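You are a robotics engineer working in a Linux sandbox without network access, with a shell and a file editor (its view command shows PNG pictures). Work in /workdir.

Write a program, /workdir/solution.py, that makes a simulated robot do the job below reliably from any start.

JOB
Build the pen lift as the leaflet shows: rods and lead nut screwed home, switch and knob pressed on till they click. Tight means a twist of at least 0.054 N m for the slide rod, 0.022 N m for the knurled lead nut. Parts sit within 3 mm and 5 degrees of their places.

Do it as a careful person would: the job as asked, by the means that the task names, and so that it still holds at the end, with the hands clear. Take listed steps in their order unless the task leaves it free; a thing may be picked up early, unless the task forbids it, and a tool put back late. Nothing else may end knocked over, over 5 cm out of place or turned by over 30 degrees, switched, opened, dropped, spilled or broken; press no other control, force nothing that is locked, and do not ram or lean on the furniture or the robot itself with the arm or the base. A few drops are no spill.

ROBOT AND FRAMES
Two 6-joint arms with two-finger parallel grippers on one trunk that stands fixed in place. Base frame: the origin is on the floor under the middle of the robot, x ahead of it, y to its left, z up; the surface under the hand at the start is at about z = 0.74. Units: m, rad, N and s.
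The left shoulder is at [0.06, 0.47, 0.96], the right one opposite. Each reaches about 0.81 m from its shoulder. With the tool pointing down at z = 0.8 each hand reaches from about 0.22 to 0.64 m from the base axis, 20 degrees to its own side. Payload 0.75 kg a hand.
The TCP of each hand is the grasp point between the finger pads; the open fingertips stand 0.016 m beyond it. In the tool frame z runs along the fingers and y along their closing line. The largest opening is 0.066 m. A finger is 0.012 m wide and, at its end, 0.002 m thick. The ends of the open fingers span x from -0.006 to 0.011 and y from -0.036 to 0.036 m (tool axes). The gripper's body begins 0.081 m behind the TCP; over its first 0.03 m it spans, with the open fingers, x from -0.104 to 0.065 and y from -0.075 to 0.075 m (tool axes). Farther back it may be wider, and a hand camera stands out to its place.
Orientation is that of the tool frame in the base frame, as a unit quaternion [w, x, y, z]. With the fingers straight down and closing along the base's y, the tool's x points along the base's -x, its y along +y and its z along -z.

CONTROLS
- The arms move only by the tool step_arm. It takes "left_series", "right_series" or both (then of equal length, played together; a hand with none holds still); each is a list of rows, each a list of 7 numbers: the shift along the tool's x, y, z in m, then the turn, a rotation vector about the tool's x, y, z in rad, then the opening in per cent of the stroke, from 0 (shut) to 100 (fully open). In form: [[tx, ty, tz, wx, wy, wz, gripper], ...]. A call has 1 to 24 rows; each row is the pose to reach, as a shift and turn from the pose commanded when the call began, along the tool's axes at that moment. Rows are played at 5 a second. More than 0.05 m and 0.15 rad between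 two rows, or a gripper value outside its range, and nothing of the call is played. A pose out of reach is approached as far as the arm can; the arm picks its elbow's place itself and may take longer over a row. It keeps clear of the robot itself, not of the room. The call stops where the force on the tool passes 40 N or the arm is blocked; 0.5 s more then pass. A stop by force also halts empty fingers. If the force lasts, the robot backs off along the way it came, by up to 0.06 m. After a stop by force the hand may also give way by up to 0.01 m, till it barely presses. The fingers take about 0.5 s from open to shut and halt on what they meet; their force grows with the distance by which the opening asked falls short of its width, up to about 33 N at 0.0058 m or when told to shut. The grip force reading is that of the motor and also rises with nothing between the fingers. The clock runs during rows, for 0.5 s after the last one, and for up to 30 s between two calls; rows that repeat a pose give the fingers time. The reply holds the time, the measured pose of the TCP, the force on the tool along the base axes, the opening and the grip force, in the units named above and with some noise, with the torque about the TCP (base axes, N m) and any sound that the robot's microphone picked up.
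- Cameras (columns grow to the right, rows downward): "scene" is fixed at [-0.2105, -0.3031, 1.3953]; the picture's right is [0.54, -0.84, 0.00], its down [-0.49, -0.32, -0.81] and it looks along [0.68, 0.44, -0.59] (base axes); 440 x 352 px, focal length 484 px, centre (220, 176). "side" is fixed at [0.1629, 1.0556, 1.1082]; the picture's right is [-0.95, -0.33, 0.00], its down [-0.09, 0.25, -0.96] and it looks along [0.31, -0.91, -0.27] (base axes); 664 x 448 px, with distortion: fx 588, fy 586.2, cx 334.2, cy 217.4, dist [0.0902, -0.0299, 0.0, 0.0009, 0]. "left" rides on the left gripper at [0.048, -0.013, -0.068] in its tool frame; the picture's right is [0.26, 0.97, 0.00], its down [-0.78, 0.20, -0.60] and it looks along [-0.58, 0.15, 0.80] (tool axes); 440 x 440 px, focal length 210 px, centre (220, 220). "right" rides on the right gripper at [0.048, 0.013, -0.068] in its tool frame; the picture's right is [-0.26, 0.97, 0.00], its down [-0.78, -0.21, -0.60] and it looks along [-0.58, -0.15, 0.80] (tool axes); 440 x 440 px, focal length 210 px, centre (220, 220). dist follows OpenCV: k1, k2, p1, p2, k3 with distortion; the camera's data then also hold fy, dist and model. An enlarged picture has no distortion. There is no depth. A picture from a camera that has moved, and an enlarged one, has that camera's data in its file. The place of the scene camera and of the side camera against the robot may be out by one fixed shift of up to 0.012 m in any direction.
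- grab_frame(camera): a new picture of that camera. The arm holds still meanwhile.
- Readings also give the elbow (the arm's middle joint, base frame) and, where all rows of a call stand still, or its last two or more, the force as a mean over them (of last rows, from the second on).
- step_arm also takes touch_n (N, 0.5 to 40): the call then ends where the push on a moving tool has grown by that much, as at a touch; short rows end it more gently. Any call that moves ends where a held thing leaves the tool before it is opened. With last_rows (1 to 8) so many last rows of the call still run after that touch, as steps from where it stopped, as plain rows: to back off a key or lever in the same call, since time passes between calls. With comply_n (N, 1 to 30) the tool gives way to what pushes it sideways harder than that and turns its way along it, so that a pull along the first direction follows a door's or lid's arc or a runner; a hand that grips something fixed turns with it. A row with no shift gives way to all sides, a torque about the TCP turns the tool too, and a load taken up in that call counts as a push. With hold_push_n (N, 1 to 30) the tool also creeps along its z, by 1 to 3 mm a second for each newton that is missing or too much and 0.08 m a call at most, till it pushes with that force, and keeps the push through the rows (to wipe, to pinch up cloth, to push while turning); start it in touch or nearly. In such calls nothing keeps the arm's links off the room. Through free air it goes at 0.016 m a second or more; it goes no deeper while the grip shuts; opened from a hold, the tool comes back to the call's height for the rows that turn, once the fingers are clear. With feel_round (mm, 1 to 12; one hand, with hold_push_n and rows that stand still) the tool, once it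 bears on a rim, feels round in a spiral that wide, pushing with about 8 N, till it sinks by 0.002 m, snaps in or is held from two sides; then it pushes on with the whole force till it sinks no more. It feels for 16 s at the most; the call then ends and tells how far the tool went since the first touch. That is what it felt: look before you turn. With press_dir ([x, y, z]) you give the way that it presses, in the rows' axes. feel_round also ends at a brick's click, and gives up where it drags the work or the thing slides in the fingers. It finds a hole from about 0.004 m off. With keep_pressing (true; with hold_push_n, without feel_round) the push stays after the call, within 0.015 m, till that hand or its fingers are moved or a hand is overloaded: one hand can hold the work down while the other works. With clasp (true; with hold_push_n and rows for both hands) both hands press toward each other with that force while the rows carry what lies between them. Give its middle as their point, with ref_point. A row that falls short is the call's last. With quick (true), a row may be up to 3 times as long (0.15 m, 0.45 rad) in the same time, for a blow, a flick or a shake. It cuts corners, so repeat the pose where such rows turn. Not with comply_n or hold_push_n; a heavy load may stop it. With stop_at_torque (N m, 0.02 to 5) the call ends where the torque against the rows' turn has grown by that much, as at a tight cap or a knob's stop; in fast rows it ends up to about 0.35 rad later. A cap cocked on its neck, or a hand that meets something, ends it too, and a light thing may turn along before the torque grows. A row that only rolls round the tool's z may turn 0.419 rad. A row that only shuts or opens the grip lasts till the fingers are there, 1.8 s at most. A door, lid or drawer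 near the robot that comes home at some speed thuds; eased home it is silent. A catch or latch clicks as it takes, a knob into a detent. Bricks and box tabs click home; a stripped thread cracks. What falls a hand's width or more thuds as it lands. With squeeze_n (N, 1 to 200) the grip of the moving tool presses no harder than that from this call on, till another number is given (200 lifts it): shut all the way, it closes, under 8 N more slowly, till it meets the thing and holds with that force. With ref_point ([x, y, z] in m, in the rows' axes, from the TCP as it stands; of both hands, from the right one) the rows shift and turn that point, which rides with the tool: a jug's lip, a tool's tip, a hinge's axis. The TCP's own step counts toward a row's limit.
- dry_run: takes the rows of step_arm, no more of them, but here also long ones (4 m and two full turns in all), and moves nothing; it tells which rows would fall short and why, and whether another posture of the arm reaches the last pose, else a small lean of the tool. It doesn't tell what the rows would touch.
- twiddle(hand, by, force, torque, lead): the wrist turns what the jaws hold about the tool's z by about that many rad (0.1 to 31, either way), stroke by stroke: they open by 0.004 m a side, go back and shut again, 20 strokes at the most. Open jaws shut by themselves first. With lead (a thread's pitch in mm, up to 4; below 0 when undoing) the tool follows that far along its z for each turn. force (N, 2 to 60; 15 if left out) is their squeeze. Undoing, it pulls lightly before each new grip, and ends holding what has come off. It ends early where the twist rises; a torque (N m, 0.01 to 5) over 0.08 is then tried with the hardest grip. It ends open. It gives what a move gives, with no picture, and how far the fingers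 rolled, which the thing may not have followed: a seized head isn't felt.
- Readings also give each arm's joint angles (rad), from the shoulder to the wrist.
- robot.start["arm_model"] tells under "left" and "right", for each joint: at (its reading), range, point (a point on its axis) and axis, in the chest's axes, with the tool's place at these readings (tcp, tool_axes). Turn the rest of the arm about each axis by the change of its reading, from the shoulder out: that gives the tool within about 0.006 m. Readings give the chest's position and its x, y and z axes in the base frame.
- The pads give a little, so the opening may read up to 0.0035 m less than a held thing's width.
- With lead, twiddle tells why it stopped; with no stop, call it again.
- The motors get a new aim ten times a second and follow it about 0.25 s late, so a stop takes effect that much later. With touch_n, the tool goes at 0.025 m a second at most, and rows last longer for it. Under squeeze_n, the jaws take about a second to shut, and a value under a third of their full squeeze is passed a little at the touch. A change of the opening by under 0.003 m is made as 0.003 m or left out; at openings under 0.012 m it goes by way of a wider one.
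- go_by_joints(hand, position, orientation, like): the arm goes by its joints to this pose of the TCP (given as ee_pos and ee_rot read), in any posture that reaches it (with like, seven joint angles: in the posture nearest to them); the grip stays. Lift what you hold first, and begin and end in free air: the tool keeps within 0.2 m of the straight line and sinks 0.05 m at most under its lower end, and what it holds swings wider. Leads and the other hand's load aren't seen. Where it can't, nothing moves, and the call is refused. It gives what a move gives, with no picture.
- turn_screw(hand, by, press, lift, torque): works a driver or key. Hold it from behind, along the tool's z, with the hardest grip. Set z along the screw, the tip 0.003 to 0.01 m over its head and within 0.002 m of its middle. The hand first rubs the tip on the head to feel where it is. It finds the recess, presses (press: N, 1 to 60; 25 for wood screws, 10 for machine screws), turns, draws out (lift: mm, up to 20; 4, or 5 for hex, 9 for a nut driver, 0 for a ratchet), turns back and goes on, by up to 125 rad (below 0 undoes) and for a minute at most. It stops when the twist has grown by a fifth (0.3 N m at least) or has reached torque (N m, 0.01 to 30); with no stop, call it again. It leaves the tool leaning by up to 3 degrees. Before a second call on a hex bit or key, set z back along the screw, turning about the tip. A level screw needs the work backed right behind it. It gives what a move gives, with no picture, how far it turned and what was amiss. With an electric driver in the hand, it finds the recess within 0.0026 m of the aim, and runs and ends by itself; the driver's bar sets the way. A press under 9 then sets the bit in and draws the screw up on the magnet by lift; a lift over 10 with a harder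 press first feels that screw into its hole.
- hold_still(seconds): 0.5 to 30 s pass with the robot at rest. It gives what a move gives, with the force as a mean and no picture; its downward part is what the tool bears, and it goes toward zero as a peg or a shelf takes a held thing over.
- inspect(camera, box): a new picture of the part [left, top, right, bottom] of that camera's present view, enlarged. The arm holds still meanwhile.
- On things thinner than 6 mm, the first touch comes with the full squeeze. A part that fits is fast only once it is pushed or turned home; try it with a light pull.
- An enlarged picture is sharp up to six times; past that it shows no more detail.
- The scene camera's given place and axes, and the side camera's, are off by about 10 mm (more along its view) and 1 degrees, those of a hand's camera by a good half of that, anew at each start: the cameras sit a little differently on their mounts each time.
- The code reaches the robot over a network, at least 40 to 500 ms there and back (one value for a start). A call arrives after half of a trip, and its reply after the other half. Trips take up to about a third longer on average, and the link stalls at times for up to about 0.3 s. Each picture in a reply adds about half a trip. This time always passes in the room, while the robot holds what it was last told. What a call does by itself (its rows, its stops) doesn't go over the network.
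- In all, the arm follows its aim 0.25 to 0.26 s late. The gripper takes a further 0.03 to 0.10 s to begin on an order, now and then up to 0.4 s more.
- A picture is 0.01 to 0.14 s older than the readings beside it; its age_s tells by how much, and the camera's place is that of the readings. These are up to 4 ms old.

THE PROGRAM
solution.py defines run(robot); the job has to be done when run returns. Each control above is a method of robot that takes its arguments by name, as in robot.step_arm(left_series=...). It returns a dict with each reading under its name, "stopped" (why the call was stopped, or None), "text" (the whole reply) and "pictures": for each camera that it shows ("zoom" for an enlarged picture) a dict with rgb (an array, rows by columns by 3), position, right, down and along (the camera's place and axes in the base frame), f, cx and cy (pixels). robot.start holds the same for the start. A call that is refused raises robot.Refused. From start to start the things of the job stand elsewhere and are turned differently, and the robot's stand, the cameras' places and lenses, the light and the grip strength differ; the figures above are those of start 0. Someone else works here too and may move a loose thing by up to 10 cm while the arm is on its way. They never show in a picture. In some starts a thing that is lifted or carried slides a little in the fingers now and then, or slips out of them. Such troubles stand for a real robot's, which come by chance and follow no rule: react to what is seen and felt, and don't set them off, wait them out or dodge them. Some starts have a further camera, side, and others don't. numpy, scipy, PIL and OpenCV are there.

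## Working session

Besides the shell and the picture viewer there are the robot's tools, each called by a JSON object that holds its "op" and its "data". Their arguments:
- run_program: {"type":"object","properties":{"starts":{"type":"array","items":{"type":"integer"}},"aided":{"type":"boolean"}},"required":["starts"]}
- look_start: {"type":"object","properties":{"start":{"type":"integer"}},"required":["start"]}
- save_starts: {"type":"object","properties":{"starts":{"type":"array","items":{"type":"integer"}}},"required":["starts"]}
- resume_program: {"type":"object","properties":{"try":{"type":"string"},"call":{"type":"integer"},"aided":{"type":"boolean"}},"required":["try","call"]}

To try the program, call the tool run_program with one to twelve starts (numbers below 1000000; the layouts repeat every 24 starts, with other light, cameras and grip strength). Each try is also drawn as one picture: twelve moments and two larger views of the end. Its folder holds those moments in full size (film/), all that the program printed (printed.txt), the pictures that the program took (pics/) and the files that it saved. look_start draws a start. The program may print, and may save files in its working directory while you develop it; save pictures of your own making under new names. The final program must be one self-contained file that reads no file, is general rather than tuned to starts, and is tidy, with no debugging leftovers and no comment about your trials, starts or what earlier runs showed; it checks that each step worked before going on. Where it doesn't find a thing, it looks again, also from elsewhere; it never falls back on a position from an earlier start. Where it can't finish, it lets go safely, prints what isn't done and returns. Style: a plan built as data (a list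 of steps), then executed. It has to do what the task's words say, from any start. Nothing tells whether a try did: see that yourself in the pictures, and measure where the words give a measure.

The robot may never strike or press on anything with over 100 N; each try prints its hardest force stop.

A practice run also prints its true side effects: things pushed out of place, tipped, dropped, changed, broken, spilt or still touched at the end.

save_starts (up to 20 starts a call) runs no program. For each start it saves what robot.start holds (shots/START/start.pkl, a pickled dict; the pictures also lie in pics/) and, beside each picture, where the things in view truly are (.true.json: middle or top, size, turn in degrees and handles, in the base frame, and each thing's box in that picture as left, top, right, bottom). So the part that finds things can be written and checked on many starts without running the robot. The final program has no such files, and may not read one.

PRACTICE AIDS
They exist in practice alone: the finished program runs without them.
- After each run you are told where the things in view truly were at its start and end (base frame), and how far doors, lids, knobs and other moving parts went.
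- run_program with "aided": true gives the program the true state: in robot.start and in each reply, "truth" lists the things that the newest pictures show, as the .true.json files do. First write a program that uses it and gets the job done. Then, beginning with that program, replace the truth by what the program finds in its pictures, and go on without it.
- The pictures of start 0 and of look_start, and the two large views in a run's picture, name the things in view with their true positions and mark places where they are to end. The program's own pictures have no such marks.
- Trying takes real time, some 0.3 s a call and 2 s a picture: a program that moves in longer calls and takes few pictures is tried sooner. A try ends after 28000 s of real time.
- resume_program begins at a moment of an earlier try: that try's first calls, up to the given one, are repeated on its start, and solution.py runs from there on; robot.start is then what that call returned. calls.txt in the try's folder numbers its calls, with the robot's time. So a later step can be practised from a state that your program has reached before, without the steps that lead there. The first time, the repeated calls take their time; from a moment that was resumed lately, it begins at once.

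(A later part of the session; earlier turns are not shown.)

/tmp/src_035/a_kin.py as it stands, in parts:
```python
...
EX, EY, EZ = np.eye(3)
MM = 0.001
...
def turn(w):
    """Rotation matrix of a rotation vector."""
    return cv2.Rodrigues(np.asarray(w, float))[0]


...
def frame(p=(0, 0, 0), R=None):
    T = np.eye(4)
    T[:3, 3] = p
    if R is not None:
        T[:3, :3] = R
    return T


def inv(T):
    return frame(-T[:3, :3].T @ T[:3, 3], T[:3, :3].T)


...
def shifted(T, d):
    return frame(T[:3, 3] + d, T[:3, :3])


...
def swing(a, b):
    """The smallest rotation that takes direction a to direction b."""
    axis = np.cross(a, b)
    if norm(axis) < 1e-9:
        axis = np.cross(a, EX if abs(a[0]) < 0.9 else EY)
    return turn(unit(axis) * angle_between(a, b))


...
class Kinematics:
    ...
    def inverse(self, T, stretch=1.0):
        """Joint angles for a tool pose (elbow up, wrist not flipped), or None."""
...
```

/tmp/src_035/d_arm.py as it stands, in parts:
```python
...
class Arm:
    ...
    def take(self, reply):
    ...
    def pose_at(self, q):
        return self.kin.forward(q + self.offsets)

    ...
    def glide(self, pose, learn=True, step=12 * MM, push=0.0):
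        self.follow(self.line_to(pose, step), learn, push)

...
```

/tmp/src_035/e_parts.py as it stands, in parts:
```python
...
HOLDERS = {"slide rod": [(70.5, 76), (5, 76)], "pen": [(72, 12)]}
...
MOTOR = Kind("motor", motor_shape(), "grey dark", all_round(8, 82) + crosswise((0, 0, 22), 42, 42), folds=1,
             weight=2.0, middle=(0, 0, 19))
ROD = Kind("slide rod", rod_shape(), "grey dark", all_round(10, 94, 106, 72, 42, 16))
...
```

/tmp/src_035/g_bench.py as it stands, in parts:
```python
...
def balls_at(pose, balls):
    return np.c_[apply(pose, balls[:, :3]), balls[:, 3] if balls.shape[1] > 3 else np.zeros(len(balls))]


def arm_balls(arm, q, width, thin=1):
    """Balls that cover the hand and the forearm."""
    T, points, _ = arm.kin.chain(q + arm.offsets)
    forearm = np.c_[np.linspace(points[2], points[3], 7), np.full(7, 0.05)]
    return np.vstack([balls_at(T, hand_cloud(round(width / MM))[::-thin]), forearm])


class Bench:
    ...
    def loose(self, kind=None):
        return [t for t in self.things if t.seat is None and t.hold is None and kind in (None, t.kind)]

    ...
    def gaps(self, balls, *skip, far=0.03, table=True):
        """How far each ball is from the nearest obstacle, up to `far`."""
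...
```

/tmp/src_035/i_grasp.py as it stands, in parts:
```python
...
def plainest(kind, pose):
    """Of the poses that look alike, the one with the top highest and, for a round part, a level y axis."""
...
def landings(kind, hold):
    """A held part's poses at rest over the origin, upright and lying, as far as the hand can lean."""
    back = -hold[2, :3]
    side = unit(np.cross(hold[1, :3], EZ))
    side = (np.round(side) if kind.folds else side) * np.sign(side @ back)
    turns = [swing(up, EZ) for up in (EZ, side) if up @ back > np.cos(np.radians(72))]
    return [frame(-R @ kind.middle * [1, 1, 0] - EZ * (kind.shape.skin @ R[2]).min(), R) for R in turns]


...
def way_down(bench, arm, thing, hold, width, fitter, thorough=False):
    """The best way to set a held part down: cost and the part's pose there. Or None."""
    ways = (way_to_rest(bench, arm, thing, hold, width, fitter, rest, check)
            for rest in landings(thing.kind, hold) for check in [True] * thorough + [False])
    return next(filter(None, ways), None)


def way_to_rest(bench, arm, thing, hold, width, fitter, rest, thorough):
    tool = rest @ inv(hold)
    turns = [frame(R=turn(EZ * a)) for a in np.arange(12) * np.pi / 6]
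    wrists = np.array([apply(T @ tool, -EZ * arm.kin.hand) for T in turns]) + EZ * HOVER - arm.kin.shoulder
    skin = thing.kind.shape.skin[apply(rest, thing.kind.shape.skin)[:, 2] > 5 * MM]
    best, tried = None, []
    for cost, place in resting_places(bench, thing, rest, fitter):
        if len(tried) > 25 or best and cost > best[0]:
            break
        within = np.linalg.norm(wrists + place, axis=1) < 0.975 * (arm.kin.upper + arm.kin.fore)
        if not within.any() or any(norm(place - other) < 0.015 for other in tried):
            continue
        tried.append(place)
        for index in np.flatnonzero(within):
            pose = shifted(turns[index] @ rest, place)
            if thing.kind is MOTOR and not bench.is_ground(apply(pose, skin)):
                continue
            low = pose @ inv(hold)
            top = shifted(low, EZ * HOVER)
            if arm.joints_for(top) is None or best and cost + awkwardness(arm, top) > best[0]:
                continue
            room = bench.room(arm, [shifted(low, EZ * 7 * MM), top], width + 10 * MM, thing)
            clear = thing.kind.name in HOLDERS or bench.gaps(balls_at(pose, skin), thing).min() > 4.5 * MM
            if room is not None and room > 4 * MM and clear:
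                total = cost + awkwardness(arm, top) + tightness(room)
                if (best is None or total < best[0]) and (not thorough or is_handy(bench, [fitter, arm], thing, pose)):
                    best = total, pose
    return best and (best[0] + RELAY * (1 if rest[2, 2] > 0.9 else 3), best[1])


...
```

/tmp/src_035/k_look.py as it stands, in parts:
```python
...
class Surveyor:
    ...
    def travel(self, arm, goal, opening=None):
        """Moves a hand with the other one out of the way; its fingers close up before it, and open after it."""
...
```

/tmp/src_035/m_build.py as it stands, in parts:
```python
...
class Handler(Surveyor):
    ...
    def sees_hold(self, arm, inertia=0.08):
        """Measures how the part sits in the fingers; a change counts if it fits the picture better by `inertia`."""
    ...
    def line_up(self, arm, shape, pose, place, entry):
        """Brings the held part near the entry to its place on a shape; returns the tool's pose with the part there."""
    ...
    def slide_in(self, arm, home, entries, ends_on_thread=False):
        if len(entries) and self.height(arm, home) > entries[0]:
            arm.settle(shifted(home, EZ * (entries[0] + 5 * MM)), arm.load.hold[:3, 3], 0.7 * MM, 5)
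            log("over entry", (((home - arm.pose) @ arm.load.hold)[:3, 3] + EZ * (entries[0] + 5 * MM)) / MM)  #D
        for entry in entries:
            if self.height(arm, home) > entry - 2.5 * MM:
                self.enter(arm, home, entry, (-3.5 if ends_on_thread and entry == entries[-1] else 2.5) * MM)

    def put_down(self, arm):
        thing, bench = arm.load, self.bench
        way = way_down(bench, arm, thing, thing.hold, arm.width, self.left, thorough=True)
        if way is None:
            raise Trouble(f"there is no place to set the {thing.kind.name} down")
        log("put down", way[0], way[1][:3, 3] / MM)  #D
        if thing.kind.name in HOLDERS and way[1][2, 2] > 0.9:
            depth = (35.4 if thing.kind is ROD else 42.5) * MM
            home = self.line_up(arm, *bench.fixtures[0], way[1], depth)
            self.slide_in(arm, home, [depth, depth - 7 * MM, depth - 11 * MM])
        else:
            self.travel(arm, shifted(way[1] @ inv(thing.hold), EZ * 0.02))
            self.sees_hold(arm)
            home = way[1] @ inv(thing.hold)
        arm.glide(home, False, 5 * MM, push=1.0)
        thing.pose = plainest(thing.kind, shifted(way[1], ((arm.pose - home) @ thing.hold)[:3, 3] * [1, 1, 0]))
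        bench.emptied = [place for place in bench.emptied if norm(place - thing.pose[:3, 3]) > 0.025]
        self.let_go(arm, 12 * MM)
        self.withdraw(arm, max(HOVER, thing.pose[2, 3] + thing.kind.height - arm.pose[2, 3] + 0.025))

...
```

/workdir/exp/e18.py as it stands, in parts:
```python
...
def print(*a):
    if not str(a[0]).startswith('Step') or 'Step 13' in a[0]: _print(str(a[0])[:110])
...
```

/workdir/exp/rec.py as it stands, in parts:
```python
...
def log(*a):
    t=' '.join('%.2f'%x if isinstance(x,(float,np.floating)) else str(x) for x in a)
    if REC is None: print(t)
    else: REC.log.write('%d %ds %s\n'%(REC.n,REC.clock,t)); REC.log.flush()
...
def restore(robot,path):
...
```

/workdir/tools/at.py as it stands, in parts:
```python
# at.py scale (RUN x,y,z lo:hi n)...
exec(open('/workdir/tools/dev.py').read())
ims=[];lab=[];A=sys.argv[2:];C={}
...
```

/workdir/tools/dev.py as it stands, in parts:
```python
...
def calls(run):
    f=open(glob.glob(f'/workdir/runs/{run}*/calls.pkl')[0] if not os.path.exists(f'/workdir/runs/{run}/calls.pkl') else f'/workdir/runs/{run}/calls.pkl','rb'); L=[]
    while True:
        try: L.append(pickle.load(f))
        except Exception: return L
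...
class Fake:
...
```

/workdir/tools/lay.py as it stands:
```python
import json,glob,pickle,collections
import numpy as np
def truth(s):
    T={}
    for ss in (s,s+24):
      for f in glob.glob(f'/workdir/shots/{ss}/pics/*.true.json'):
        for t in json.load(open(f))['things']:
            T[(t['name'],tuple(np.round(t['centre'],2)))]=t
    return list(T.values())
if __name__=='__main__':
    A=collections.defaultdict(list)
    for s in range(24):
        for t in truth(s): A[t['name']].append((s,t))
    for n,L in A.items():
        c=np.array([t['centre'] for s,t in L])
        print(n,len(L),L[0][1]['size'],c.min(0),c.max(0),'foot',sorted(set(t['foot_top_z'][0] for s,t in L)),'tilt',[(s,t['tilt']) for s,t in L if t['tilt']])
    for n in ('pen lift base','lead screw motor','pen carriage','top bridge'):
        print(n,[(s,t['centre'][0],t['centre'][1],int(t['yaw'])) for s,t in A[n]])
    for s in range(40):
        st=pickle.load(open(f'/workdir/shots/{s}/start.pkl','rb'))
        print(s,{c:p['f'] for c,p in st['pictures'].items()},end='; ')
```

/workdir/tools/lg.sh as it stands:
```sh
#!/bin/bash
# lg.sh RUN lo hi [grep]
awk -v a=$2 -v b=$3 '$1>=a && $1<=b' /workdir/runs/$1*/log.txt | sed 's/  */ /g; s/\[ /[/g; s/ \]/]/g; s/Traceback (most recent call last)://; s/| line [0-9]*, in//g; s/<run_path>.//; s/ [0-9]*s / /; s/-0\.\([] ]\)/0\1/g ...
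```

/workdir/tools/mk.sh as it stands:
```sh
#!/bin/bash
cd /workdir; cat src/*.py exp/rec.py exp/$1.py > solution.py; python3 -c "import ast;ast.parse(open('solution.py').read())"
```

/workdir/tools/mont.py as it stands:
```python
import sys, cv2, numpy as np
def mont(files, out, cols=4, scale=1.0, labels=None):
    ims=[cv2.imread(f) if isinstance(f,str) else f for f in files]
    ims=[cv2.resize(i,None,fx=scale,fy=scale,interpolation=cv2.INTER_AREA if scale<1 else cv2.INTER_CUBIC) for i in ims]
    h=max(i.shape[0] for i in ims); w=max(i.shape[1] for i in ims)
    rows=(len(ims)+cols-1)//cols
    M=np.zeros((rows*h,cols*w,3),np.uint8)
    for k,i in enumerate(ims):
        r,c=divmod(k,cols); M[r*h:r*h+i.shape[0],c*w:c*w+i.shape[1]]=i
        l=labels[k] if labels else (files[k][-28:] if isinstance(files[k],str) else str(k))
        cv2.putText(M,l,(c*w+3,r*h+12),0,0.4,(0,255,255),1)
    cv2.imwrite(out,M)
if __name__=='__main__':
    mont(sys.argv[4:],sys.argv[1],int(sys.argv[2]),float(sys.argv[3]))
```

```bash
cd /workdir && cat > /tmp/e.py <<'E'
import sys; sys.path.insert(0,'/workdir/tools'); from ed import sub
sub('i_grasp.py',
'''"""A held part's poses at rest over the origin, upright and lying, as far as the hand can lean."""''',
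'''"""A held part's poses at rest over the origin: upright, lying or upside down, as far as the hand can lean."""''',
'''    turns = [swing(up, EZ) for up in (EZ, side) if up @ back > np.cos(np.radians(72))]
''','''    turns = [swing(up, EZ) for up in [EZ, side] + [-EZ] * (kind.height < 0.05) if up @ back > np.cos(np.radians(72))]
''',
'RELAY * (1 if rest[2, 2] > 0.9 else 3), best[1])','RELAY * (3 - 2 * rest[2, 2]), best[1])')
sub('m_build.py',
('    def put_down(self, arm):','        bench.emptied = [place'),
'''    def put_down(self, arm):
        """Sets the held part down at a good place or, failing that, where it was taken up."""
        thing, bench = arm.load, self.bench
        way = way_down(bench, arm, thing, thing.hold, arm.width, self.left, thorough=True)
        rest = way[1] if way else thing.pose @ inv(thing.first_hold) @ thing.hold
        log("put down", way and way[0], rest[:3, 3] / MM)  #D
        if thing.kind.name in HOLDERS and rest[2, 2] > 0.9:
            depth = (35.4 if thing.kind is ROD else 42.5) * MM
            home = self.line_up(arm, *bench.fixtures[0], rest, depth)
            self.slide_in(arm, home, [depth, depth - 7 * MM, depth - 11 * MM])
        else:
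            self.travel(arm, shifted(rest @ inv(thing.hold), EZ * 0.02))
            self.sees_hold(arm)
            home = rest @ inv(thing.hold)
        arm.glide(home, False, 5 * MM, push=1.0)
        thing.pose = plainest(thing.kind, shifted(rest, ((arm.pose - home) @ thing.hold)[:3, 3] * [1, 1, 0]))
''')
E
python3 /tmp/e.py; W=200 tools/lg.sh 035_start131 120 260 | grep -v "^.* found" | sed -n 1,70p | grep -n -A32 "pick motor" | tail -48
```

```text
8:137 == pick motor left cost 0.72 lean 20.00 tilt 0.00
9-141 hover motor sup 0.65 n 395 [-2.2 0.9 1.2] [0 -0.3 0.1]
10-145 gripped [-0.3 -0.1 -0.3] 7.30 33.40
11-147 held motor sup 0.67 n 318 [0.3 0.1 -0.3] [-0.3 -1.8 0]
12-149 held motor sup 0.60 n 318 [0 0 0] [0 0 0]
13-150 whole sup 0.61 n 218 [-0.5 0.4 0.7] [0 0 0.1]
14-151 mouth motor sup 0.46 n 98 [-0.1 -0.2 0] [0 0 0]
15-154 over entry [-0.2 -0.2 -0.6]
16-155 entered 7.40 [3.6 -0.2 0.7]
17-156 wiggled [0 0 1]
18-157 wiggled [-1.3 -1 0.9]
19-157   attempt  fit_part  drive_home  release  slide_in  enter | Trouble: the motor does not go in
20-162 held motor sup 0.61 n 318 [0.5 -0.2 -0.4] [1.3 -0.8 3.4]
21-163 whole sup 0.60 n 220 [-0.5 0.6 0.4] [0 0 0.1]
22-164 mouth motor sup 0.45 n 100 [-0.1 -0.2 0] [0 0 0.1]
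23-169 over entry [-0.5 0.1 0.4]
24-170 entered 7.40 [1 0.8 -0.5]
25-171 wiggled [-2.2 0.5 -3.9]
26-172 down [-0.3 0.5 0.1]
27-177 front sup 0.72 n 406 [0 -0.1 0.2] [0 0 0]
28-178 placed motor sup 0.69 n 383 [1 -0.3 0.6] [-0.3 -0.7 -0.7]
29-178 SAVED 1 at call 178 cpu 84 mem 324
30-178 == pick slide rod left cost 0.00 lean 0.00 tilt 0.00
31-181 hover slide rod sup 0.74 n 141 [-0.5 0.1 0.9] [0.9 0.2 0]
32-181 ends 0.76 0.57
33-184 gripped [0 -0.3 0.3] 8.70 32.80
34-186 held slide rod sup 0.71 n 160 [0.4 0 -1] [-0.1 -0.4 0]
35-189 held slide rod sup 0.70 n 160 [0 0 0] [0 0 0]
36-190 mouth slide rod sup 0.71 n 52 [-0.7 0.6 0] [0 0 0]
37-191 over entry [0 0.2 -0.9]
38-192 entered 6.50 [0.2 -0.2 0.8]
39-194 pulled 0.87 6.78 -0.10
40-197 drift slide rod sup 0.88 n 173 [-1 -0.5 1.2] [0.1 -0.5 0]
```

```bash
cd /workdir && sed -i "1s/.*/DROPS={143:{'motor':.5,'switch':.7,'lead nut':.7},153:{'slide rod':.5,'linear bearing':1},152:{'slide rod':.15,'carriage':.6},177:{'motor':.2,'pen':.15},140:{'slide rod':.3,'pen':.4},141:{'motor':.3,'bridge':.4}}/" exp/e18.py && tools/mk.sh e18
```

```text
(no output)
```

{"op": "run_program", "data": {"starts": [156,143,153,152,177,140,141]}}

```text
start 156: the program ran to its end; ended at 2006 s after 998 calls; force stops 0; side effects: none; picture: runs/036_start156/film.png
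truly, at the start (base frame, m): pen lift base middle [0.425, 0.288, 0.755], turned -80.0 degrees; lead screw motor middle [0.527, 0.678, 0.817], turned -156.0 degrees; pen carriage middle [0.337, 0.492, 0.759], turned -90.0 degrees; stop sleeve middle [0.593, 0.566, 0.757], turned 52.0 degrees; linear bearing middle [0.293, -0.04, 0.763], turned -115.0 degrees; rubber bumper middle [0.339, -0.136, 0.745], turned -109.0 degrees; stop sleeve middle [0.408, 0.525, 0.766], turned -90.0 degrees; linear bearing middle [0.535, -0.063, 0.749], turned 90.0 degrees; rubber bumper middle [0.42, 0.05, 0.754], turned -90.0 degrees; top bridge middle [0.494, 0.116, 0.76], turned 47.0 degrees; red-sealed bearing middle [0.42, -0.006, 0.758], turned -90.0 degrees; plotter pen middle [0.412, 0.438, 0.803], turned -90.0 degrees; copper pen weight middle [0.583, -0.108, 0.747], turned 32.0 degrees; slide rod middle [0.476, 0.505, 0.81], turned -90.0 degrees; slide rod middle [0.476, 0.44, 0.81], turned -90.0 degrees; knurled lead nut middle [0.283, -0.084, 0.753], turned 97.0 degrees
truly, at the end (base frame, m): pen lift base middle [0.424, 0.288, 0.755], turned -80.0 degrees; lead screw motor middle [0.433, 0.289, 0.831], turned -81.0 degrees; pen carriage middle [0.414, 0.286, 0.814], turned -80.0 degrees; stop sleeve middle [0.443, 0.239, 0.787], turned 55.0 degrees; linear bearing middle [0.443, 0.238, 0.823], turned -136.0 degrees; rubber bumper middle [0.424, 0.34, 0.842], turned -35.0 degrees; stop sleeve middle [0.424, 0.341, 0.787], turned -69.0 degrees; linear bearing middle [0.424, 0.341, 0.823], turned 159.0 degrees; rubber bumper middle [0.443, 0.238, 0.842], turned -159.0 degrees; top bridge middle [0.434, 0.289, 0.881], turned 100.0 degrees; red-sealed bearing middle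 [0.433, 0.289, 0.886], turned -68.0 degrees; plotter pen middle [0.393, 0.282, 0.812], turned -167.0 degrees; copper pen weight middle [0.392, 0.282, 0.833], turned -62.0 degrees; slide rod middle [0.424, 0.34, 0.824], turned 124.0 degrees; slide rod middle [0.443, 0.238, 0.824], turned 101.0 degrees; knurled lead nut middle [0.433, 0.289, 0.828], turned -134.0 degrees
Trying again: the left arm was stopped: stopped in row 7 (left hand): the held thing left the tool; the comman
Trying again: the left arm was stopped: stopped in row 8 (left hand): the held thing left the tool; the comman
Step 13: the weight is in place.

start 143: the program ran to its end; ended at 3285 s after 1582 calls; force stops 0; side effects: none; picture: runs/036_start143/film.png
truly, at the start (base frame, m): pen lift base middle [0.461, 0.27, 0.755], turned -100.0 degrees; lead screw motor middle [0.598, 0.627, 0.817], turned -80.0 degrees; pen carriage middle [0.351, 0.524, 0.759], turned 90.0 degrees; stop sleeve middle [0.524, 0.419, 0.766], turned -31.0 degrees; linear bearing middle [0.487, -0.108, 0.754], turned -18.0 degrees; rubber bumper middle [0.591, 0.418, 0.745], turned 114.0 degrees; stop sleeve middle [0.437, 0.538, 0.766], turned -89.0 degrees; linear bearing middle [0.505, 0.109, 0.763], turned -35.0 degrees; rubber bumper middle [0.47, 0.05, 0.754], turned -90.0 degrees; top bridge middle [0.38, -0.137, 0.751], turned 100.0 degrees; red-sealed bearing middle [0.47, -0.006, 0.758], turned -90.0 degrees; plotter pen middle [0.442, 0.451, 0.803], turned -89.0 degrees; copper pen weight middle [0.548, 0.125, 0.756], turned 122.0 degrees; slide rod middle [0.505, 0.519, 0.81], turned -89.0 degrees; slide rod middle [0.506, 0.454, 0.81], turned -89.0 degrees; knurled lead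 nut middle [0.269, 0.232, 0.748], turned 163.0 degrees
truly, at the end (base frame, m): pen lift base middle [0.46, 0.269, 0.755], turned -101.0 degrees; lead screw motor middle [0.47, 0.267, 0.831], turned -101.0 degrees; pen carriage middle [0.351, 0.524, 0.759], turned 89.0 degrees; stop sleeve middle [0.477, 0.423, 0.758], turned -95.0 degrees; linear bearing middle [0.487, -0.108, 0.754], turned -18.0 degrees; rubber bumper middle [0.591, 0.418, 0.745], turned 114.0 degrees; stop sleeve middle [0.436, 0.538, 0.766], turned -89.0 degrees; linear bearing middle [0.505, 0.109, 0.763], turned -35.0 degrees; rubber bumper middle [0.47, 0.05, 0.754], turned -90.0 degrees; top bridge middle [0.38, -0.137, 0.751], turned 100.0 degrees; red-sealed bearing middle [0.47, -0.006, 0.758], turned -90.0 degrees; plotter pen middle [0.44, 0.452, 0.803], turned -90.0 degrees; copper pen weight middle [0.548, 0.125, 0.756], turned 122.0 degrees; slide rod middle [0.46, 0.216, 0.824], turned 101.0 degrees; slide rod middle [0.503, 0.455, 0.811], turned -91.0 degrees; knurled lead nut middle [0.269, 0.232, 0.748], turned 163.0 degrees
Trying again: test drop.
Trying again: the motor is not where it was.
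Trying again: the slide rod is not where it was.
Trying again: the slide rod is not where it was.
Trying again: the slide rod is not where it was.
Trying again: the slide rod is not where it was.
Trying again: the slide rod is not where it was.
Trying again: the slide rod is not where it was.
Trying again: the slide rod is not where it was.
Trying again: the slide rod is not where it was.
Trying again: the slide rod is not where it was.
Trying again: the slide rod is not where it was.
Trying again: the slide rod is not where it was.
Trying again: the slide rod is not where it was.
Trying again: the slide rod is not where it was.
Trying again: the slide rod is not where it was.
Trying again: the slide rod is not where it was.
Trying again: the slide rod is not where it was.
Trying again: the slide rod is not where it was.
Trying again: the slide rod is not where it was.
Trying again: the slide rod is not where it was.
Trying again: the slide rod is not where it was.
Trying again: the slide rod is not where it was.
Trying again: the slide rod is not where it was.
Trying again: the slide rod is not where it was.
Trying again: the slide rod is not where it was.
Stopping: the slide rod is not where it was. Not fitted: slide rod, stop sleeve, stop sleeve, carriage, linear

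start 153: the program ran to its end; ended at 2198 s after 1103 calls; force stops 0; side effects: none; picture: runs/036_start153/film.png
truly, at the start (base frame, m): pen lift base middle [0.436, 0.075, 0.755], turned -88.0 degrees; lead screw motor middle [0.62, 0.347, 0.817], turned -149.0 degrees; pen carriage middle [0.337, 0.292, 0.759], turned -90.0 degrees; stop sleeve middle [0.563, 0.279, 0.757], turned -19.0 degrees; linear bearing middle [0.624, -0.225, 0.754], turned -15.0 degrees; rubber bumper middle [0.313, 0.168, 0.745], turned 30.0 degrees; stop sleeve middle [0.408, 0.325, 0.766], turned -90.0 degrees; linear bearing middle [0.588, -0.335, 0.754], turned -73.0 degrees; rubber bumper middle [0.42, -0.15, 0.754], turned -90.0 degrees; top bridge middle [0.372, -0.134, 0.759], turned -95.0 degrees; red-sealed bearing middle [0.42, -0.206, 0.758], turned -90.0 degrees; plotter pen middle [0.412, 0.238, 0.803], turned -90.0 degrees; copper pen weight middle [0.3, -0.104, 0.756], turned 110.0 degrees; slide rod middle [0.476, 0.305, 0.81], turned -90.0 degrees; slide rod middle [0.476, 0.24, 0.81], turned -90.0 degrees; knurled lead nut middle [0.433, -0.267, 0.757], turned -25.0 degrees
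truly, at the end (base frame, m): pen lift base middle [0.419, 0.099, 0.755], turned -89.0 degrees; lead screw motor middle [0.429, 0.099, 0.831], turned -89.0 degrees; pen carriage middle [0.408, 0.099, 0.814], turned -89.0 degrees; stop sleeve middle [0.427, 0.152, 0.787], turned -24.0 degrees; linear bearing middle [0.43, 0.048, 0.823], turned -54.0 degrees; rubber bumper middle [0.43, 0.048, 0.842], turned -71.0 degrees; stop sleeve middle [0.429, 0.048, 0.787], turned 75.0 degrees; linear bearing middle [0.427, 0.152, 0.823], turned -113.0 degrees; rubber bumper middle [0.427, 0.152, 0.842], turned 57.0 degrees; top bridge middle [0.429, 0.099, 0.881], turned -89.0 degrees; red-sealed bearing middle [0.429, 0.099, 0.886], turned 101.0 degrees; plotter pen middle [0.386, 0.099, 0.812], turned -176.0 degrees; copper pen weight middle [0.386, 0.098, 0.833], turned 136.0 degrees; slide rod middle [0.427, 0.151, 0.824], turned 166.0 degrees; slide rod middle [0.43, 0.048, 0.824], turned 91.0 degrees; knurled lead nut middle [0.429, 0.099, 0.828], turned -35.0 degrees
Trying again: test drop.
Trying again: test drop.
Step 13: the weight is in place.

start 152: the program ran to its end; ended at 1695 s after 870 calls; force stops 0; side effects: none; picture: runs/036_start152/film.png
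truly, at the start (base frame, m): pen lift base middle [0.474, 0.241, 0.755], turned -87.0 degrees; lead screw motor middle [0.652, 0.543, 0.817], turned 115.0 degrees; pen carriage middle [0.34, 0.505, 0.759], turned -85.0 degrees; stop sleeve middle [0.579, 0.504, 0.757], turned -21.0 degrees; linear bearing middle [0.306, 0.239, 0.754], turned 178.0 degrees; rubber bumper middle [0.511, -0.024, 0.754], turned 114.0 degrees; stop sleeve middle [0.428, 0.472, 0.766], turned -90.0 degrees; linear bearing middle [0.566, 0.334, 0.754], turned 36.0 degrees; rubber bumper middle [0.47, 0.0, 0.754], turned -90.0 degrees; top bridge middle [0.365, 0.012, 0.762], turned -77.0 degrees; red-sealed bearing middle [0.47, -0.056, 0.758], turned -90.0 degrees; plotter pen middle [0.433, 0.385, 0.803], turned -90.0 degrees; copper pen weight middle [0.295, -0.085, 0.747], turned 172.0 degrees; slide rod middle [0.496, 0.452, 0.81], turned -90.0 degrees; slide rod middle [0.497, 0.387, 0.81], turned -90.0 degrees; knurled lead nut middle [0.344, -0.21, 0.748], turned -152.0 degrees
truly, at the end (base frame, m): pen lift base middle [0.471, 0.24, 0.755], turned -87.0 degrees; lead screw motor middle [0.481, 0.241, 0.831], turned -87.0 degrees; pen carriage middle [0.461, 0.24, 0.803], turned 93.0 degrees; stop sleeve middle [0.484, 0.189, 0.787], turned 14.0 degrees; linear bearing middle [0.484, 0.189, 0.825], turned -122.0 degrees; rubber bumper middle [0.511, -0.024, 0.754], turned 114.0 degrees; stop sleeve middle [0.479, 0.292, 0.787], turned 133.0 degrees; linear bearing middle [0.479, 0.293, 0.83], turned 44.0 degrees; rubber bumper middle [0.47, 0.0, 0.754], turned -90.0 degrees; top bridge middle [0.365, 0.012, 0.762], turned -77.0 degrees; red-sealed bearing middle [0.47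, -0.056, 0.758], turned -90.0 degrees; plotter pen middle [0.434, 0.384, 0.803], turned -86.0 degrees; copper pen weight middle [0.295, -0.085, 0.747], turned 172.0 degrees; slide rod middle [0.484, 0.189, 0.824], turned 117.0 degrees; slide rod middle [0.479, 0.293, 0.824], turned 12.0 degrees; knurled lead nut middle [0.344, -0.21, 0.748], turned -152.0 degrees
Trying again: test drop.
Trying again: test drop.
Stopping: it takes too many moves. Not fitted: linear bearing, lead nut, switch, bumper, bumper, bridge, red b

start 177: the program ran to its end; ended at 2041 s after 1063 calls; force stops 0; side effects: none; picture: runs/036_start177/film.png
truly, at the start (base frame, m): pen lift base middle [0.436, 0.075, 0.755], turned -88.0 degrees; lead screw motor middle [0.62, 0.347, 0.817], turned -149.0 degrees; pen carriage middle [0.337, 0.292, 0.759], turned -90.0 degrees; stop sleeve middle [0.563, 0.279, 0.757], turned -19.0 degrees; linear bearing middle [0.624, -0.225, 0.754], turned -15.0 degrees; rubber bumper middle [0.313, 0.168, 0.745], turned 30.0 degrees; stop sleeve middle [0.408, 0.325, 0.766], turned -90.0 degrees; linear bearing middle [0.588, -0.335, 0.754], turned -73.0 degrees; rubber bumper middle [0.42, -0.15, 0.754], turned -90.0 degrees; top bridge middle [0.372, -0.134, 0.759], turned -95.0 degrees; red-sealed bearing middle [0.42, -0.206, 0.758], turned -90.0 degrees; plotter pen middle [0.412, 0.238, 0.803], turned -90.0 degrees; copper pen weight middle [0.3, -0.104, 0.756], turned 110.0 degrees; slide rod middle [0.476, 0.305, 0.81], turned -90.0 degrees; slide rod middle [0.476, 0.24, 0.81], turned -90.0 degrees; knurled lead nut middle [0.433, -0.267, 0.757], turned -25.0 degrees
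truly, at the end (base frame, m): pen lift base middle [0.417, 0.101, 0.755], turned -88.0 degrees; lead screw motor middle [0.427, 0.101, 0.831], turned -88.0 degrees; pen carriage middle [0.407, 0.101, 0.814], turned -87.0 degrees; stop sleeve middle [0.425, 0.153, 0.787], turned -19.0 degrees; linear bearing middle [0.425, 0.154, 0.823], turned 146.0 degrees; rubber bumper middle [0.429, 0.05, 0.842], turned -50.0 degrees; stop sleeve middle [0.429, 0.05, 0.787], turned 73.0 degrees; linear bearing middle [0.429, 0.05, 0.823], turned -122.0 degrees; rubber bumper middle [0.425, 0.153, 0.842], turned -100.0 degrees; top bridge middle [0.427, 0.102, 0.881], turned 92.0 degrees; red-sealed bearing middle [0.427, 0.102, 0.886], turned -32.0 degrees; plotter pen middle [0.385, 0.099, 0.812], turned -176.0 degrees; copper pen weight middle [0.385, 0.099, 0.833], turned 135.0 degrees; slide rod middle [0.425, 0.154, 0.824], turned 93.0 degrees; slide rod middle [0.429, 0.05, 0.824], turned 92.0 degrees; knurled lead nut middle [0.427, 0.101, 0.828], turned 41.0 degrees
Trying again: test drop.
Trying again: the linear bearing is not where it was.
Trying again: test drop.
Step 13: the weight is in place.

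start 140: the program ran to its end; ended at 2029 s after 1038 calls; force stops 0; side effects: none; picture: runs/036_start140/film.png
truly, at the start (base frame, m): pen lift base middle [0.478, 0.245, 0.755], turned -93.0 degrees; lead screw motor middle [0.525, 0.558, 0.826], turned 77.0 degrees; pen carriage middle [0.41, 0.599, 0.756], turned -99.0 degrees; stop sleeve middle [0.49, 0.51, 0.766], turned 104.0 degrees; linear bearing middle [0.578, -0.062, 0.754], turned -180.0 degrees; rubber bumper middle [0.593, 0.064, 0.745], turned 47.0 degrees; stop sleeve middle [0.458, 0.475, 0.766], turned -90.0 degrees; linear bearing middle [0.527, -0.207, 0.754], turned 71.0 degrees; rubber bumper middle [0.47, 0.0, 0.754], turned -90.0 degrees; top bridge middle [0.404, 0.073, 0.759], turned -144.0 degrees; red-sealed bearing middle [0.47, -0.056, 0.758], turned -90.0 degrees; plotter pen middle [0.462, 0.388, 0.803], turned -90.0 degrees; copper pen weight middle [0.587, 0.186, 0.747], turned -13.0 degrees; slide rod middle [0.526, 0.455, 0.81], turned -90.0 degrees; slide rod middle [0.526, 0.39, 0.81], turned -90.0 degrees; knurled lead nut middle [0.59, 0.121, 0.748], turned 28.0 degrees
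truly, at the end (base frame, m): pen lift base middle [0.476, 0.245, 0.755], turned -93.0 degrees; lead screw motor middle [0.487, 0.244, 0.831], turned -93.0 degrees; pen carriage middle [0.465, 0.246, 0.814], turned -93.0 degrees; stop sleeve middle [0.483, 0.193, 0.787], turned 126.0 degrees; linear bearing middle [0.489, 0.297, 0.823], turned 166.0 degrees; rubber bumper middle [0.489, 0.297, 0.842], turned 76.0 degrees; stop sleeve middle [0.489, 0.297, 0.787], turned 136.0 degrees; linear bearing middle [0.483, 0.193, 0.823], turned 68.0 degrees; rubber bumper middle [0.483, 0.193, 0.842], turned -51.0 degrees; top bridge middle [0.487, 0.245, 0.881], turned -93.0 degrees; red-sealed bearing middle [0.487, 0.244, 0.886], turned -19.0 degrees; plotter pen middle [0.444, 0.247, 0.812], turned -113.0 degrees; copper pen weight middle [0.443, 0.247, 0.833], turned 39.0 degrees; slide rod middle [0.489, 0.297, 0.824], turned -82.0 degrees; slide rod middle [0.483, 0.193, 0.824], turned 109.0 degrees; knurled lead nut middle [0.487, 0.244, 0.828], turned 6.0 degrees
Trying again: test drop.
Trying again: the linear bearing is not where it was.
Trying again: test drop.
Step 13: the weight is in place.

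start 141: the program ran to its end; ended at 2676 s after 1212 calls; force stops 1, the hardest at 40 N; side effects: none; picture: runs/036_start141/film.png
truly, at the start (base frame, m): pen lift base middle [0.47, 0.018, 0.755], turned -80.0 degrees; lead screw motor middle [0.586, 0.03, 0.817], turned 19.0 degrees; pen carriage middle [0.359, 0.243, 0.759], turned -92.0 degrees; stop sleeve middle [0.703, 0.298, 0.757], turned -103.0 degrees; linear bearing middle [0.593, 0.143, 0.754], turned 103.0 degrees; rubber bumper middle [0.603, -0.119, 0.745], turned -29.0 degrees; stop sleeve middle [0.431, 0.273, 0.766], turned -92.0 degrees; linear bearing middle [0.7, -0.273, 0.754], turned -163.0 degrees; rubber bumper middle [0.47, -0.2, 0.754], turned -90.0 degrees; top bridge middle [0.42, -0.37, 0.752], turned -85.0 degrees; red-sealed bearing middle [0.47, -0.256, 0.758], turned -90.0 degrees; plotter pen middle [0.431, 0.186, 0.803], turned -92.0 degrees; copper pen weight middle [0.585, -0.228, 0.747], turned -108.0 degrees; slide rod middle [0.498, 0.251, 0.81], turned -92.0 degrees; slide rod middle [0.495, 0.186, 0.81], turned -92.0 degrees; knurled lead nut middle [0.614, -0.376, 0.748], turned 129.0 degrees
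truly, at the end (base frame, m): pen lift base middle [0.356, 0.052, 0.755], turned -77.0 degrees; lead screw motor middle [0.366, 0.054, 0.831], turned -78.0 degrees; pen carriage middle [0.345, 0.05, 0.814], turned -78.0 degrees; stop sleeve middle [0.377, 0.003, 0.787], turned -77.0 degrees; linear bearing middle [0.377, 0.004, 0.823], turned 113.0 degrees; rubber bumper middle [0.354, 0.105, 0.842], turned 72.0 degrees; stop sleeve middle [0.354, 0.105, 0.787], turned -107.0 degrees; linear bearing middle [0.354, 0.105, 0.823], turned 114.0 degrees; rubber bumper middle [0.377, 0.003, 0.842], turned -152.0 degrees; top bridge middle [0.366, 0.054, 0.881], turned -77.0 degrees; red-sealed bearing middle [0.366, 0.054, 0.886], turned 149.0 degrees; plotter pen middle [0.324, 0.046, 0.812], turned -169.0 degrees; copper pen weight middle [0.324, 0.046, 0.833], turned 177.0 degrees; slide rod middle [0.377, 0.003, 0.824], turned 77.0 degrees; slide rod middle [0.354, 0.105, 0.824], turned 78.0 degrees; knurled lead nut middle [0.366, 0.054, 0.828], turned 39.0 degrees
Trying again: the left arm was stopped: stopped in row 8 (left hand): the force on the tool passed its limit a
Trying again: test drop.
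Trying again: test drop.
Step 13: the weight is in place.
```

```bash
cd /workdir && echo 141; W=170 tools/lg.sh 036_start141 100 330 | grep -B12 -A3 "passed its" | head -24; echo 143; W=170 tools/lg.sh 036_start143 100 520 | grep -E "slide rod|DROP" | head -24; echo 152;  W=170 tools/lg.sh 036_start152 100 900 | grep -A22 "DROPPED carr"
```

```text
141
136 put down 3.35 [480 320 747.7]
139 held switch sup 0.62 n 100 [0 0 0] [0 0 0]
142 == pick base left cost 1.46 lean 37.00 tilt 0.00
146 hover base sup 0.65 n 329 [-0.5 0.3 1.1] [-0.1 0.3 -0.2]
150 gripped [0.3 0 -0.2] 50.60 31.90
159 front sup 0.64 n 515 [10.1 3.3 0.1] [0 0 2.1]
159 SAVED 0 at call 159 cpu 90 mem 325
159 == pick motor left cost 1.34 lean 37.00 tilt 0.00
162 hover motor sup 0.68 n 236 [-1.2 1.1 0.9] [-0.2 0.2 1]
167 gripped [-0.3 0.4 -0.2] 7.30 31.80
169 held motor sup 0.55 n 327 [0.4 0.1 0.1] [-0.5 -3.3 0.2]
169 put down 3.43 [580 350 738.7]
170 ** step_arm {'stopped': 'stopped in row 8 (left hand): the force on the tool passed its limit at 40 N (the readings are from after the stop); the commanded pose is no
170   attempt  fit_part  put_down  travel  move  move  follow  play | Trouble: the left arm was stopped: stopped in row 8 (left hand): the force on the tool passed its li
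173 put down 3.43 [580 350 738.7]
175 held motor sup 0.60 n 316 [-1 -0.1 -2.2] [0.8 3.9 -0.1]
178 == pick motor left cost 0.01 lean 0.00 tilt 0.00
143
122 found motor 0.98; carriage 1.27; bridge 1.26; pen 0.89; slide rod 0.72; slide rod 0.70; bumper 1.24; bumper 1.22; lead nut 1.18; weight 1.17; stop sleeve 1.15; switch
137 DROPPED motor [565.9 432.8 843.3]
250 == pick slide rod left cost 0.02 lean 0.00 tilt 0.00
253 hover slide rod sup 0.86 n 141 [-0.6 1.2 0.4] [0.1 0.3 0]
261 held slide rod sup 0.83 n 162 [0.6 0 0.3] [0.3 -0.2 0]
264 held slide rod sup 0.61 n 164 [0 0 0] [0 0 0]
265 mouth slide rod sup 0.58 n 52 [-1.1 0.9 0] [0 0 0]
272 drift slide rod sup 0.68 n 179 [-1.8 -0.4 2.1] [-0.3 -0.1 0]
279 drift slide rod sup 0.72 n 180 [-0.2 0.1 1.9] [-0.3 -0.1 0]
285 drift slide rod sup 0.77 n 180 [-0.3 -0.3 2.2] [-0.4 -0.1 0]
291 drift slide rod sup 0.72 n 180 [-0.1 0.1 2.1] [-0.3 0 0]
298 drift slide rod sup 0.73 n 180 [0.1 0 2] [-0.4 -0.1 0]
304 drift slide rod sup 0.71 n 180 [-0.1 0 2.2] [-0.4 -0.2 0]
310 drift slide rod sup 0.76 n 180 [-0.1 -0.2 2] [-0.4 -0.1 0]
331 placed slide rod sup 0.82 n 169 [-0.3 -0.1 0.8] [-0.1 -0.1 0]
331 == pick slide rod left cost 0.02 lean 0.00 tilt 0.00
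334 hover slide rod sup 0.30 n 144 [-2.5 3.3 0.2] [4.1 -0.9 0]
334   attempt  fit_part  pick | Trouble: the slide rod is not where it was
358 found slide rod 0.00;
362 found slide rod 0.00;
419 found slide rod 0.78;
423 found slide rod 0.81;
423 == pick slide rod left cost 3.02 lean 141.69 tilt 141.69
425 hover slide rod sup 0.17 n 160 [-1.3 -3.4 0.1] [-1.9 -0.7 0.6]
152
502 DROPPED carriage [429.7 412.7 922.1]
502   attempt  fit_part  line_up  travel  move | Trouble: test drop
524 found carriage 1.08;
529 found carriage 1.10;
529 == pick carriage left cost 0.14 lean 6.31 tilt 6.54
531 hover carriage sup 0.73 n 251 [1.1 -0.5 1] [-0.6 -0.2 -0.1]
535 gripped [-0.3 0.1 0] 28.90 33.50
537 held carriage sup 0.73 n 208 [-0.7 0.1 0.1] [-0.2 0.1 0.4]
539 held carriage sup 0.74 n 208 [0 0 0] [0 0 0]
540 whole sup 0.65 n 105 [-0.7 0.6 0.5] [0 0 0.4]
541 mouth carriage sup 0.60 n 58 [0.1 0 0] [0 0 0]
542 over entry [-0.4 0.2 0]
543 entered 84.00 [-1.1 -0.6 -3.6]
545 entered 61.00 [-1.1 0.1 -5.6]
546 entered 51.00 [-1.5 0.9 -5.5]
548 entered 34.00 [-0.1 0.3 -3.5]
549 down [-0.3 0.4 -1]
554 front sup 0.62 n 701 [-0.1 0.8 -0.1] [0 0 0.3]
555 placed carriage sup 0.27 n 281 [0.5 0.3 -5.3] [0.2 -0.1 -0.2]
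556 placed carriage sup 0.47 n 285 [-0.6 0 -6.3] [2.3 -0.1 -0.7]
556 SAVED 6 at call 556 cpu 113 mem 320
556 == pick linear bearing left cost 0.00 lean 0.00 tilt 0.00
559 hover linear bearing sup 0.62 n 185 [1.3 -0.1 1] [0.2 0.7 0]
```

```bash
cd /workdir && cat > /tmp/m.py <<'E'
import sys,glob,cv2
sys.path.insert(0,'/workdir/tools'); from mont import mont
F=[f for a in sys.argv[3:] for f in sorted(glob.glob('/workdir/runs/%s/dbg/%s*.jpg'%tuple(a.split(':'))))]
def sq(f):
    im=cv2.imread(f); h,w=im.shape[:2]; m=min(h,w); return cv2.resize(im[(h-m)//2:(h+m)//2,(w-m)//2:(w+m)//2],(440,440))
mont([sq(f) for f in F],'/workdir/view/m.png',int(sys.argv[1]),float(sys.argv[2]),[f.split('start')[1].split('/')[0]+' '+f.split('/')[-1][:-4] for f in F])
E
cp /tmp/m.py tools/m.py; python3 tools/m.py 4 0.62 036_start141:0169 036_start141:0171 036_start143:0334 036_start143:0335 036_start143:0425 036_start152:0531 036_start152:0537 036_start152:0556
```

```text
(no output)
```

View /workdir/view/m.png

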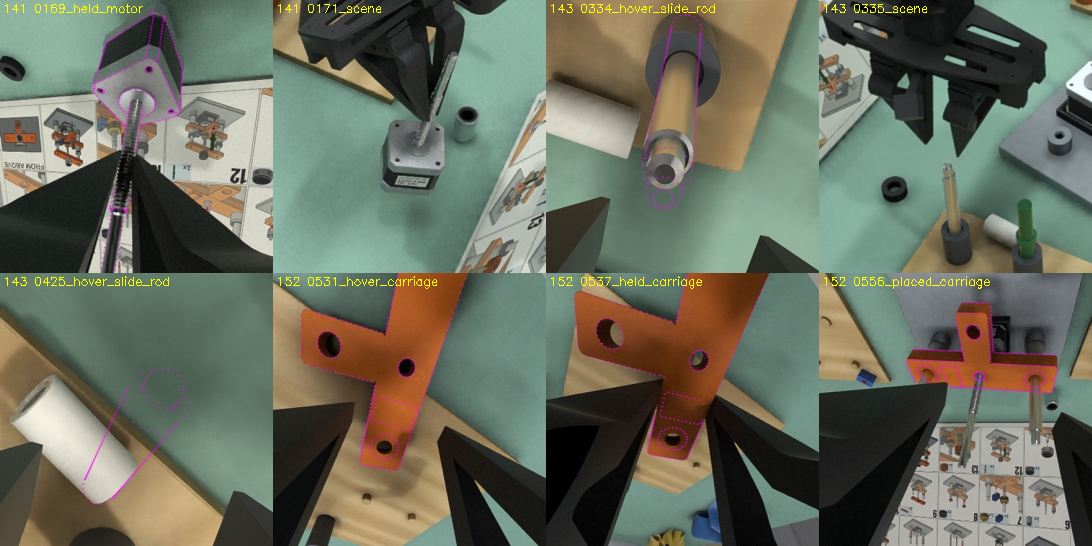

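```bash
cd /workdir && cat exp/e16.py; cat > /tmp/t2.py <<'E'
exec(open('/workdir/tools/dev.py').read())
run='036_start141'
L=calls(run); B=restore(Fake(None),f'/workdir/runs/{run}/state_0.pkl'); a=B.left; b=B.bench
a.take(L[168][3]); T0=a.reading
n,t,kw,r=L[170]; print(r['text'][:900])
m=b.loose(MOTOR)[0]
F=[]
f=open(f'/workdir/runs/{run}/fits.pkl','rb')
while True:
    try: F.append(pickle.load(f))
    except: break
m.hold=[x for x in F if x[0]==169][0][4]
for row in kw['left_series']:
    T=T0@frame(row[:3],turn(row[3:6])); q=a.kin.inverse(T); P=a.pose_at(q)
    print(P[:3,3]/MM,q,'hand %.0f load %.0f'%(b.gaps(arm_balls(a,q,.007),far=.1).min()/MM,b.gaps(balls_at(P@m.hold,MOTOR.shape.skin),far=.1).min()/MM))
E
python3 /tmp/t2.py
```

```text
def load_calls(p):
    f=open(p,'rb'); L=[]
    while True:
        try: L.append(pickle.load(f))
        except Exception: return L
def run(robot):
    robot=Rec(robot); S=load_calls('/workdir/runs/026_start52/calls.pkl')[482][2]['left_series']
    T=[np.eye(4)]+[frame(s[:3],turn(s[3:6])) for s in S]
    for a,b in zip(T,T[1:]):
        d=inv(a)@b; r=robot.step_arm(left_series=[[*d[:3,3].tolist(),*turn_vector(d[:3,:3]).tolist(),0]],quick=True)
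        print(r['clock'],r['left_ee_pos'],r['left_joint angles'][6],r['left_gripper_width'],r['left_finger_force'],r['left_ft_force'],r['stopped'])
clock: 350.5
left_ee_pos: [0.5786, 0.0593, 0.8812]
left_ee_rot: [0.246, 0.164, 0.953, -0.064]
left_ft_force: [-15.8, 13.3, -4.4]
left_torque: [0.26, 0.14, 0.07]
left_gripper_width: 0.0073
left_finger_force: 32.1
left_joint angles: [0.712, 0.892, 0.0, 0.836, -0.175, 0.927, 0.442]
left_elbow: [0.2651, 0.293, 1.1019]
right_ee_pos: [0.3025, -0.5656, 1.0312]
right_ee_rot: [0.015, -0.017, 1.0, -0.009]
right_ft_force: [1.5, 0.3, 1.4]
right_torque: [0.02, -0.02, -0.02]
right_gripper_width: 0.066
right_finger_force: 0.0
right_joint angles: [-0.37, -0.342, 0.0, 2.019, -0.007, 1.431, -0.405]
right_elbow: [0.0191, -0.454, 1.2629]
left joints allow a turn about the tool's z of: [3.491, -2.618]
chest position: [0.0, 0.0002, 0.96]
chest axes: [[1.0, 0.0001, 0.0], [-0.0001, 1.0, 0.0], [0.0, 0.0, 1.0]]
stops so far: 1, the hardest at 40 N
stopped in row 8 (left hand): the force on the tool passed its lim
[575.45  33.54 858.85] [ 0.73  0.9   0.92 -0.19  0.73  0.4 ] hand 76 load 26
[577.04  32.7  892.62] [ 0.73  0.87  0.86 -0.17  0.81  0.37] hand 89 load 50
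[576.42  33.01 926.54] [ 0.73  0.85  0.81 -0.15  0.89  0.35] hand 100 load 68
[575.09  34.62 906.38] [ 0.73  0.87  0.82 -0.16  0.89  0.35] hand 95 load 60
[577.03  42.04 905.29] [ 0.72  0.87  0.82 -0.16  0.9   0.39] hand 91 load 58
[580.65  57.   903.32] [ 0.71  0.86  0.83 -0.18  0.93  0.46] hand 84 load 55
[585.39  79.71 900.9 ] [ 0.68  0.85  0.84 -0.21  0.98  0.56] hand 75 load 48
[589.3  102.68 899.16] [ 0.66  0.84  0.86 -0.24  1.03  0.66] hand 67 load 38
[592.35 125.83 898.09] [ 0.64  0.83  0.87 -0.27  1.07  0.76] hand 62 load 36
[594.54 149.09 897.7 ] [ 0.62  0.82  0.89 -0.29  1.12  0.87] hand 58 load 35
[595.85 172.37 898.01] [ 0.6   0.81  0.9  -0.32  1.17  0.97] hand 57 load 36
[596.28 195.59 899.  ] [ 0.57  0.8   0.91 -0.35  1.21  1.07] hand 57 load 42
[595.85 218.68 900.68] [ 0.55  0.79  0.93 -0.38  1.26  1.18] hand 59 load 50
[594.54 241.56 903.03] [ 0.53  0.78  0.94 -0.4   1.31  1.28] hand 63 load 56
[592.38 264.16 906.05] [ 0.51  0.78  0.96 -0.43  1.35  1.38] hand 68 load 66
[589.38 286.39 909.73] [ 0.49  0.77  0.97 -0.46  1.4   1.48] hand 68 load 69
[585.57 308.18 914.04] [ 0.46  0.76  0.98 -0.49  1.45  1.59] hand 68 load 77
[580.98 329.46 918.97] [ 0.44  0.75  1.   -0.51  1.5   1.69] hand 69 load 82
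[577.49 343.33 922.58] [ 0.43  0.74  1.01 -0.53  1.53  1.76] hand 72 load 84
[575.63 350.16 924.49] [ 0.42  0.74  1.01 -0.54  1.54  1.79] hand 73 load 86
[576.39 347.49 913.49] [ 0.42  0.76  1.   -0.54  1.54  1.79] hand 64 load 75
[575.73 349.38 874.91] [ 0.42  0.81  1.05 -0.54  1.47  1.83] hand 34 load 38
[572.04 352.12 836.44] [ 0.42  0.85  1.1  -0.55  1.4   1.88] hand 17 load 3
[570.66 352.83 825.  ] [ 0.42  0.86  1.12 -0.55  1.38  1.9 ] hand 14 load -8
```

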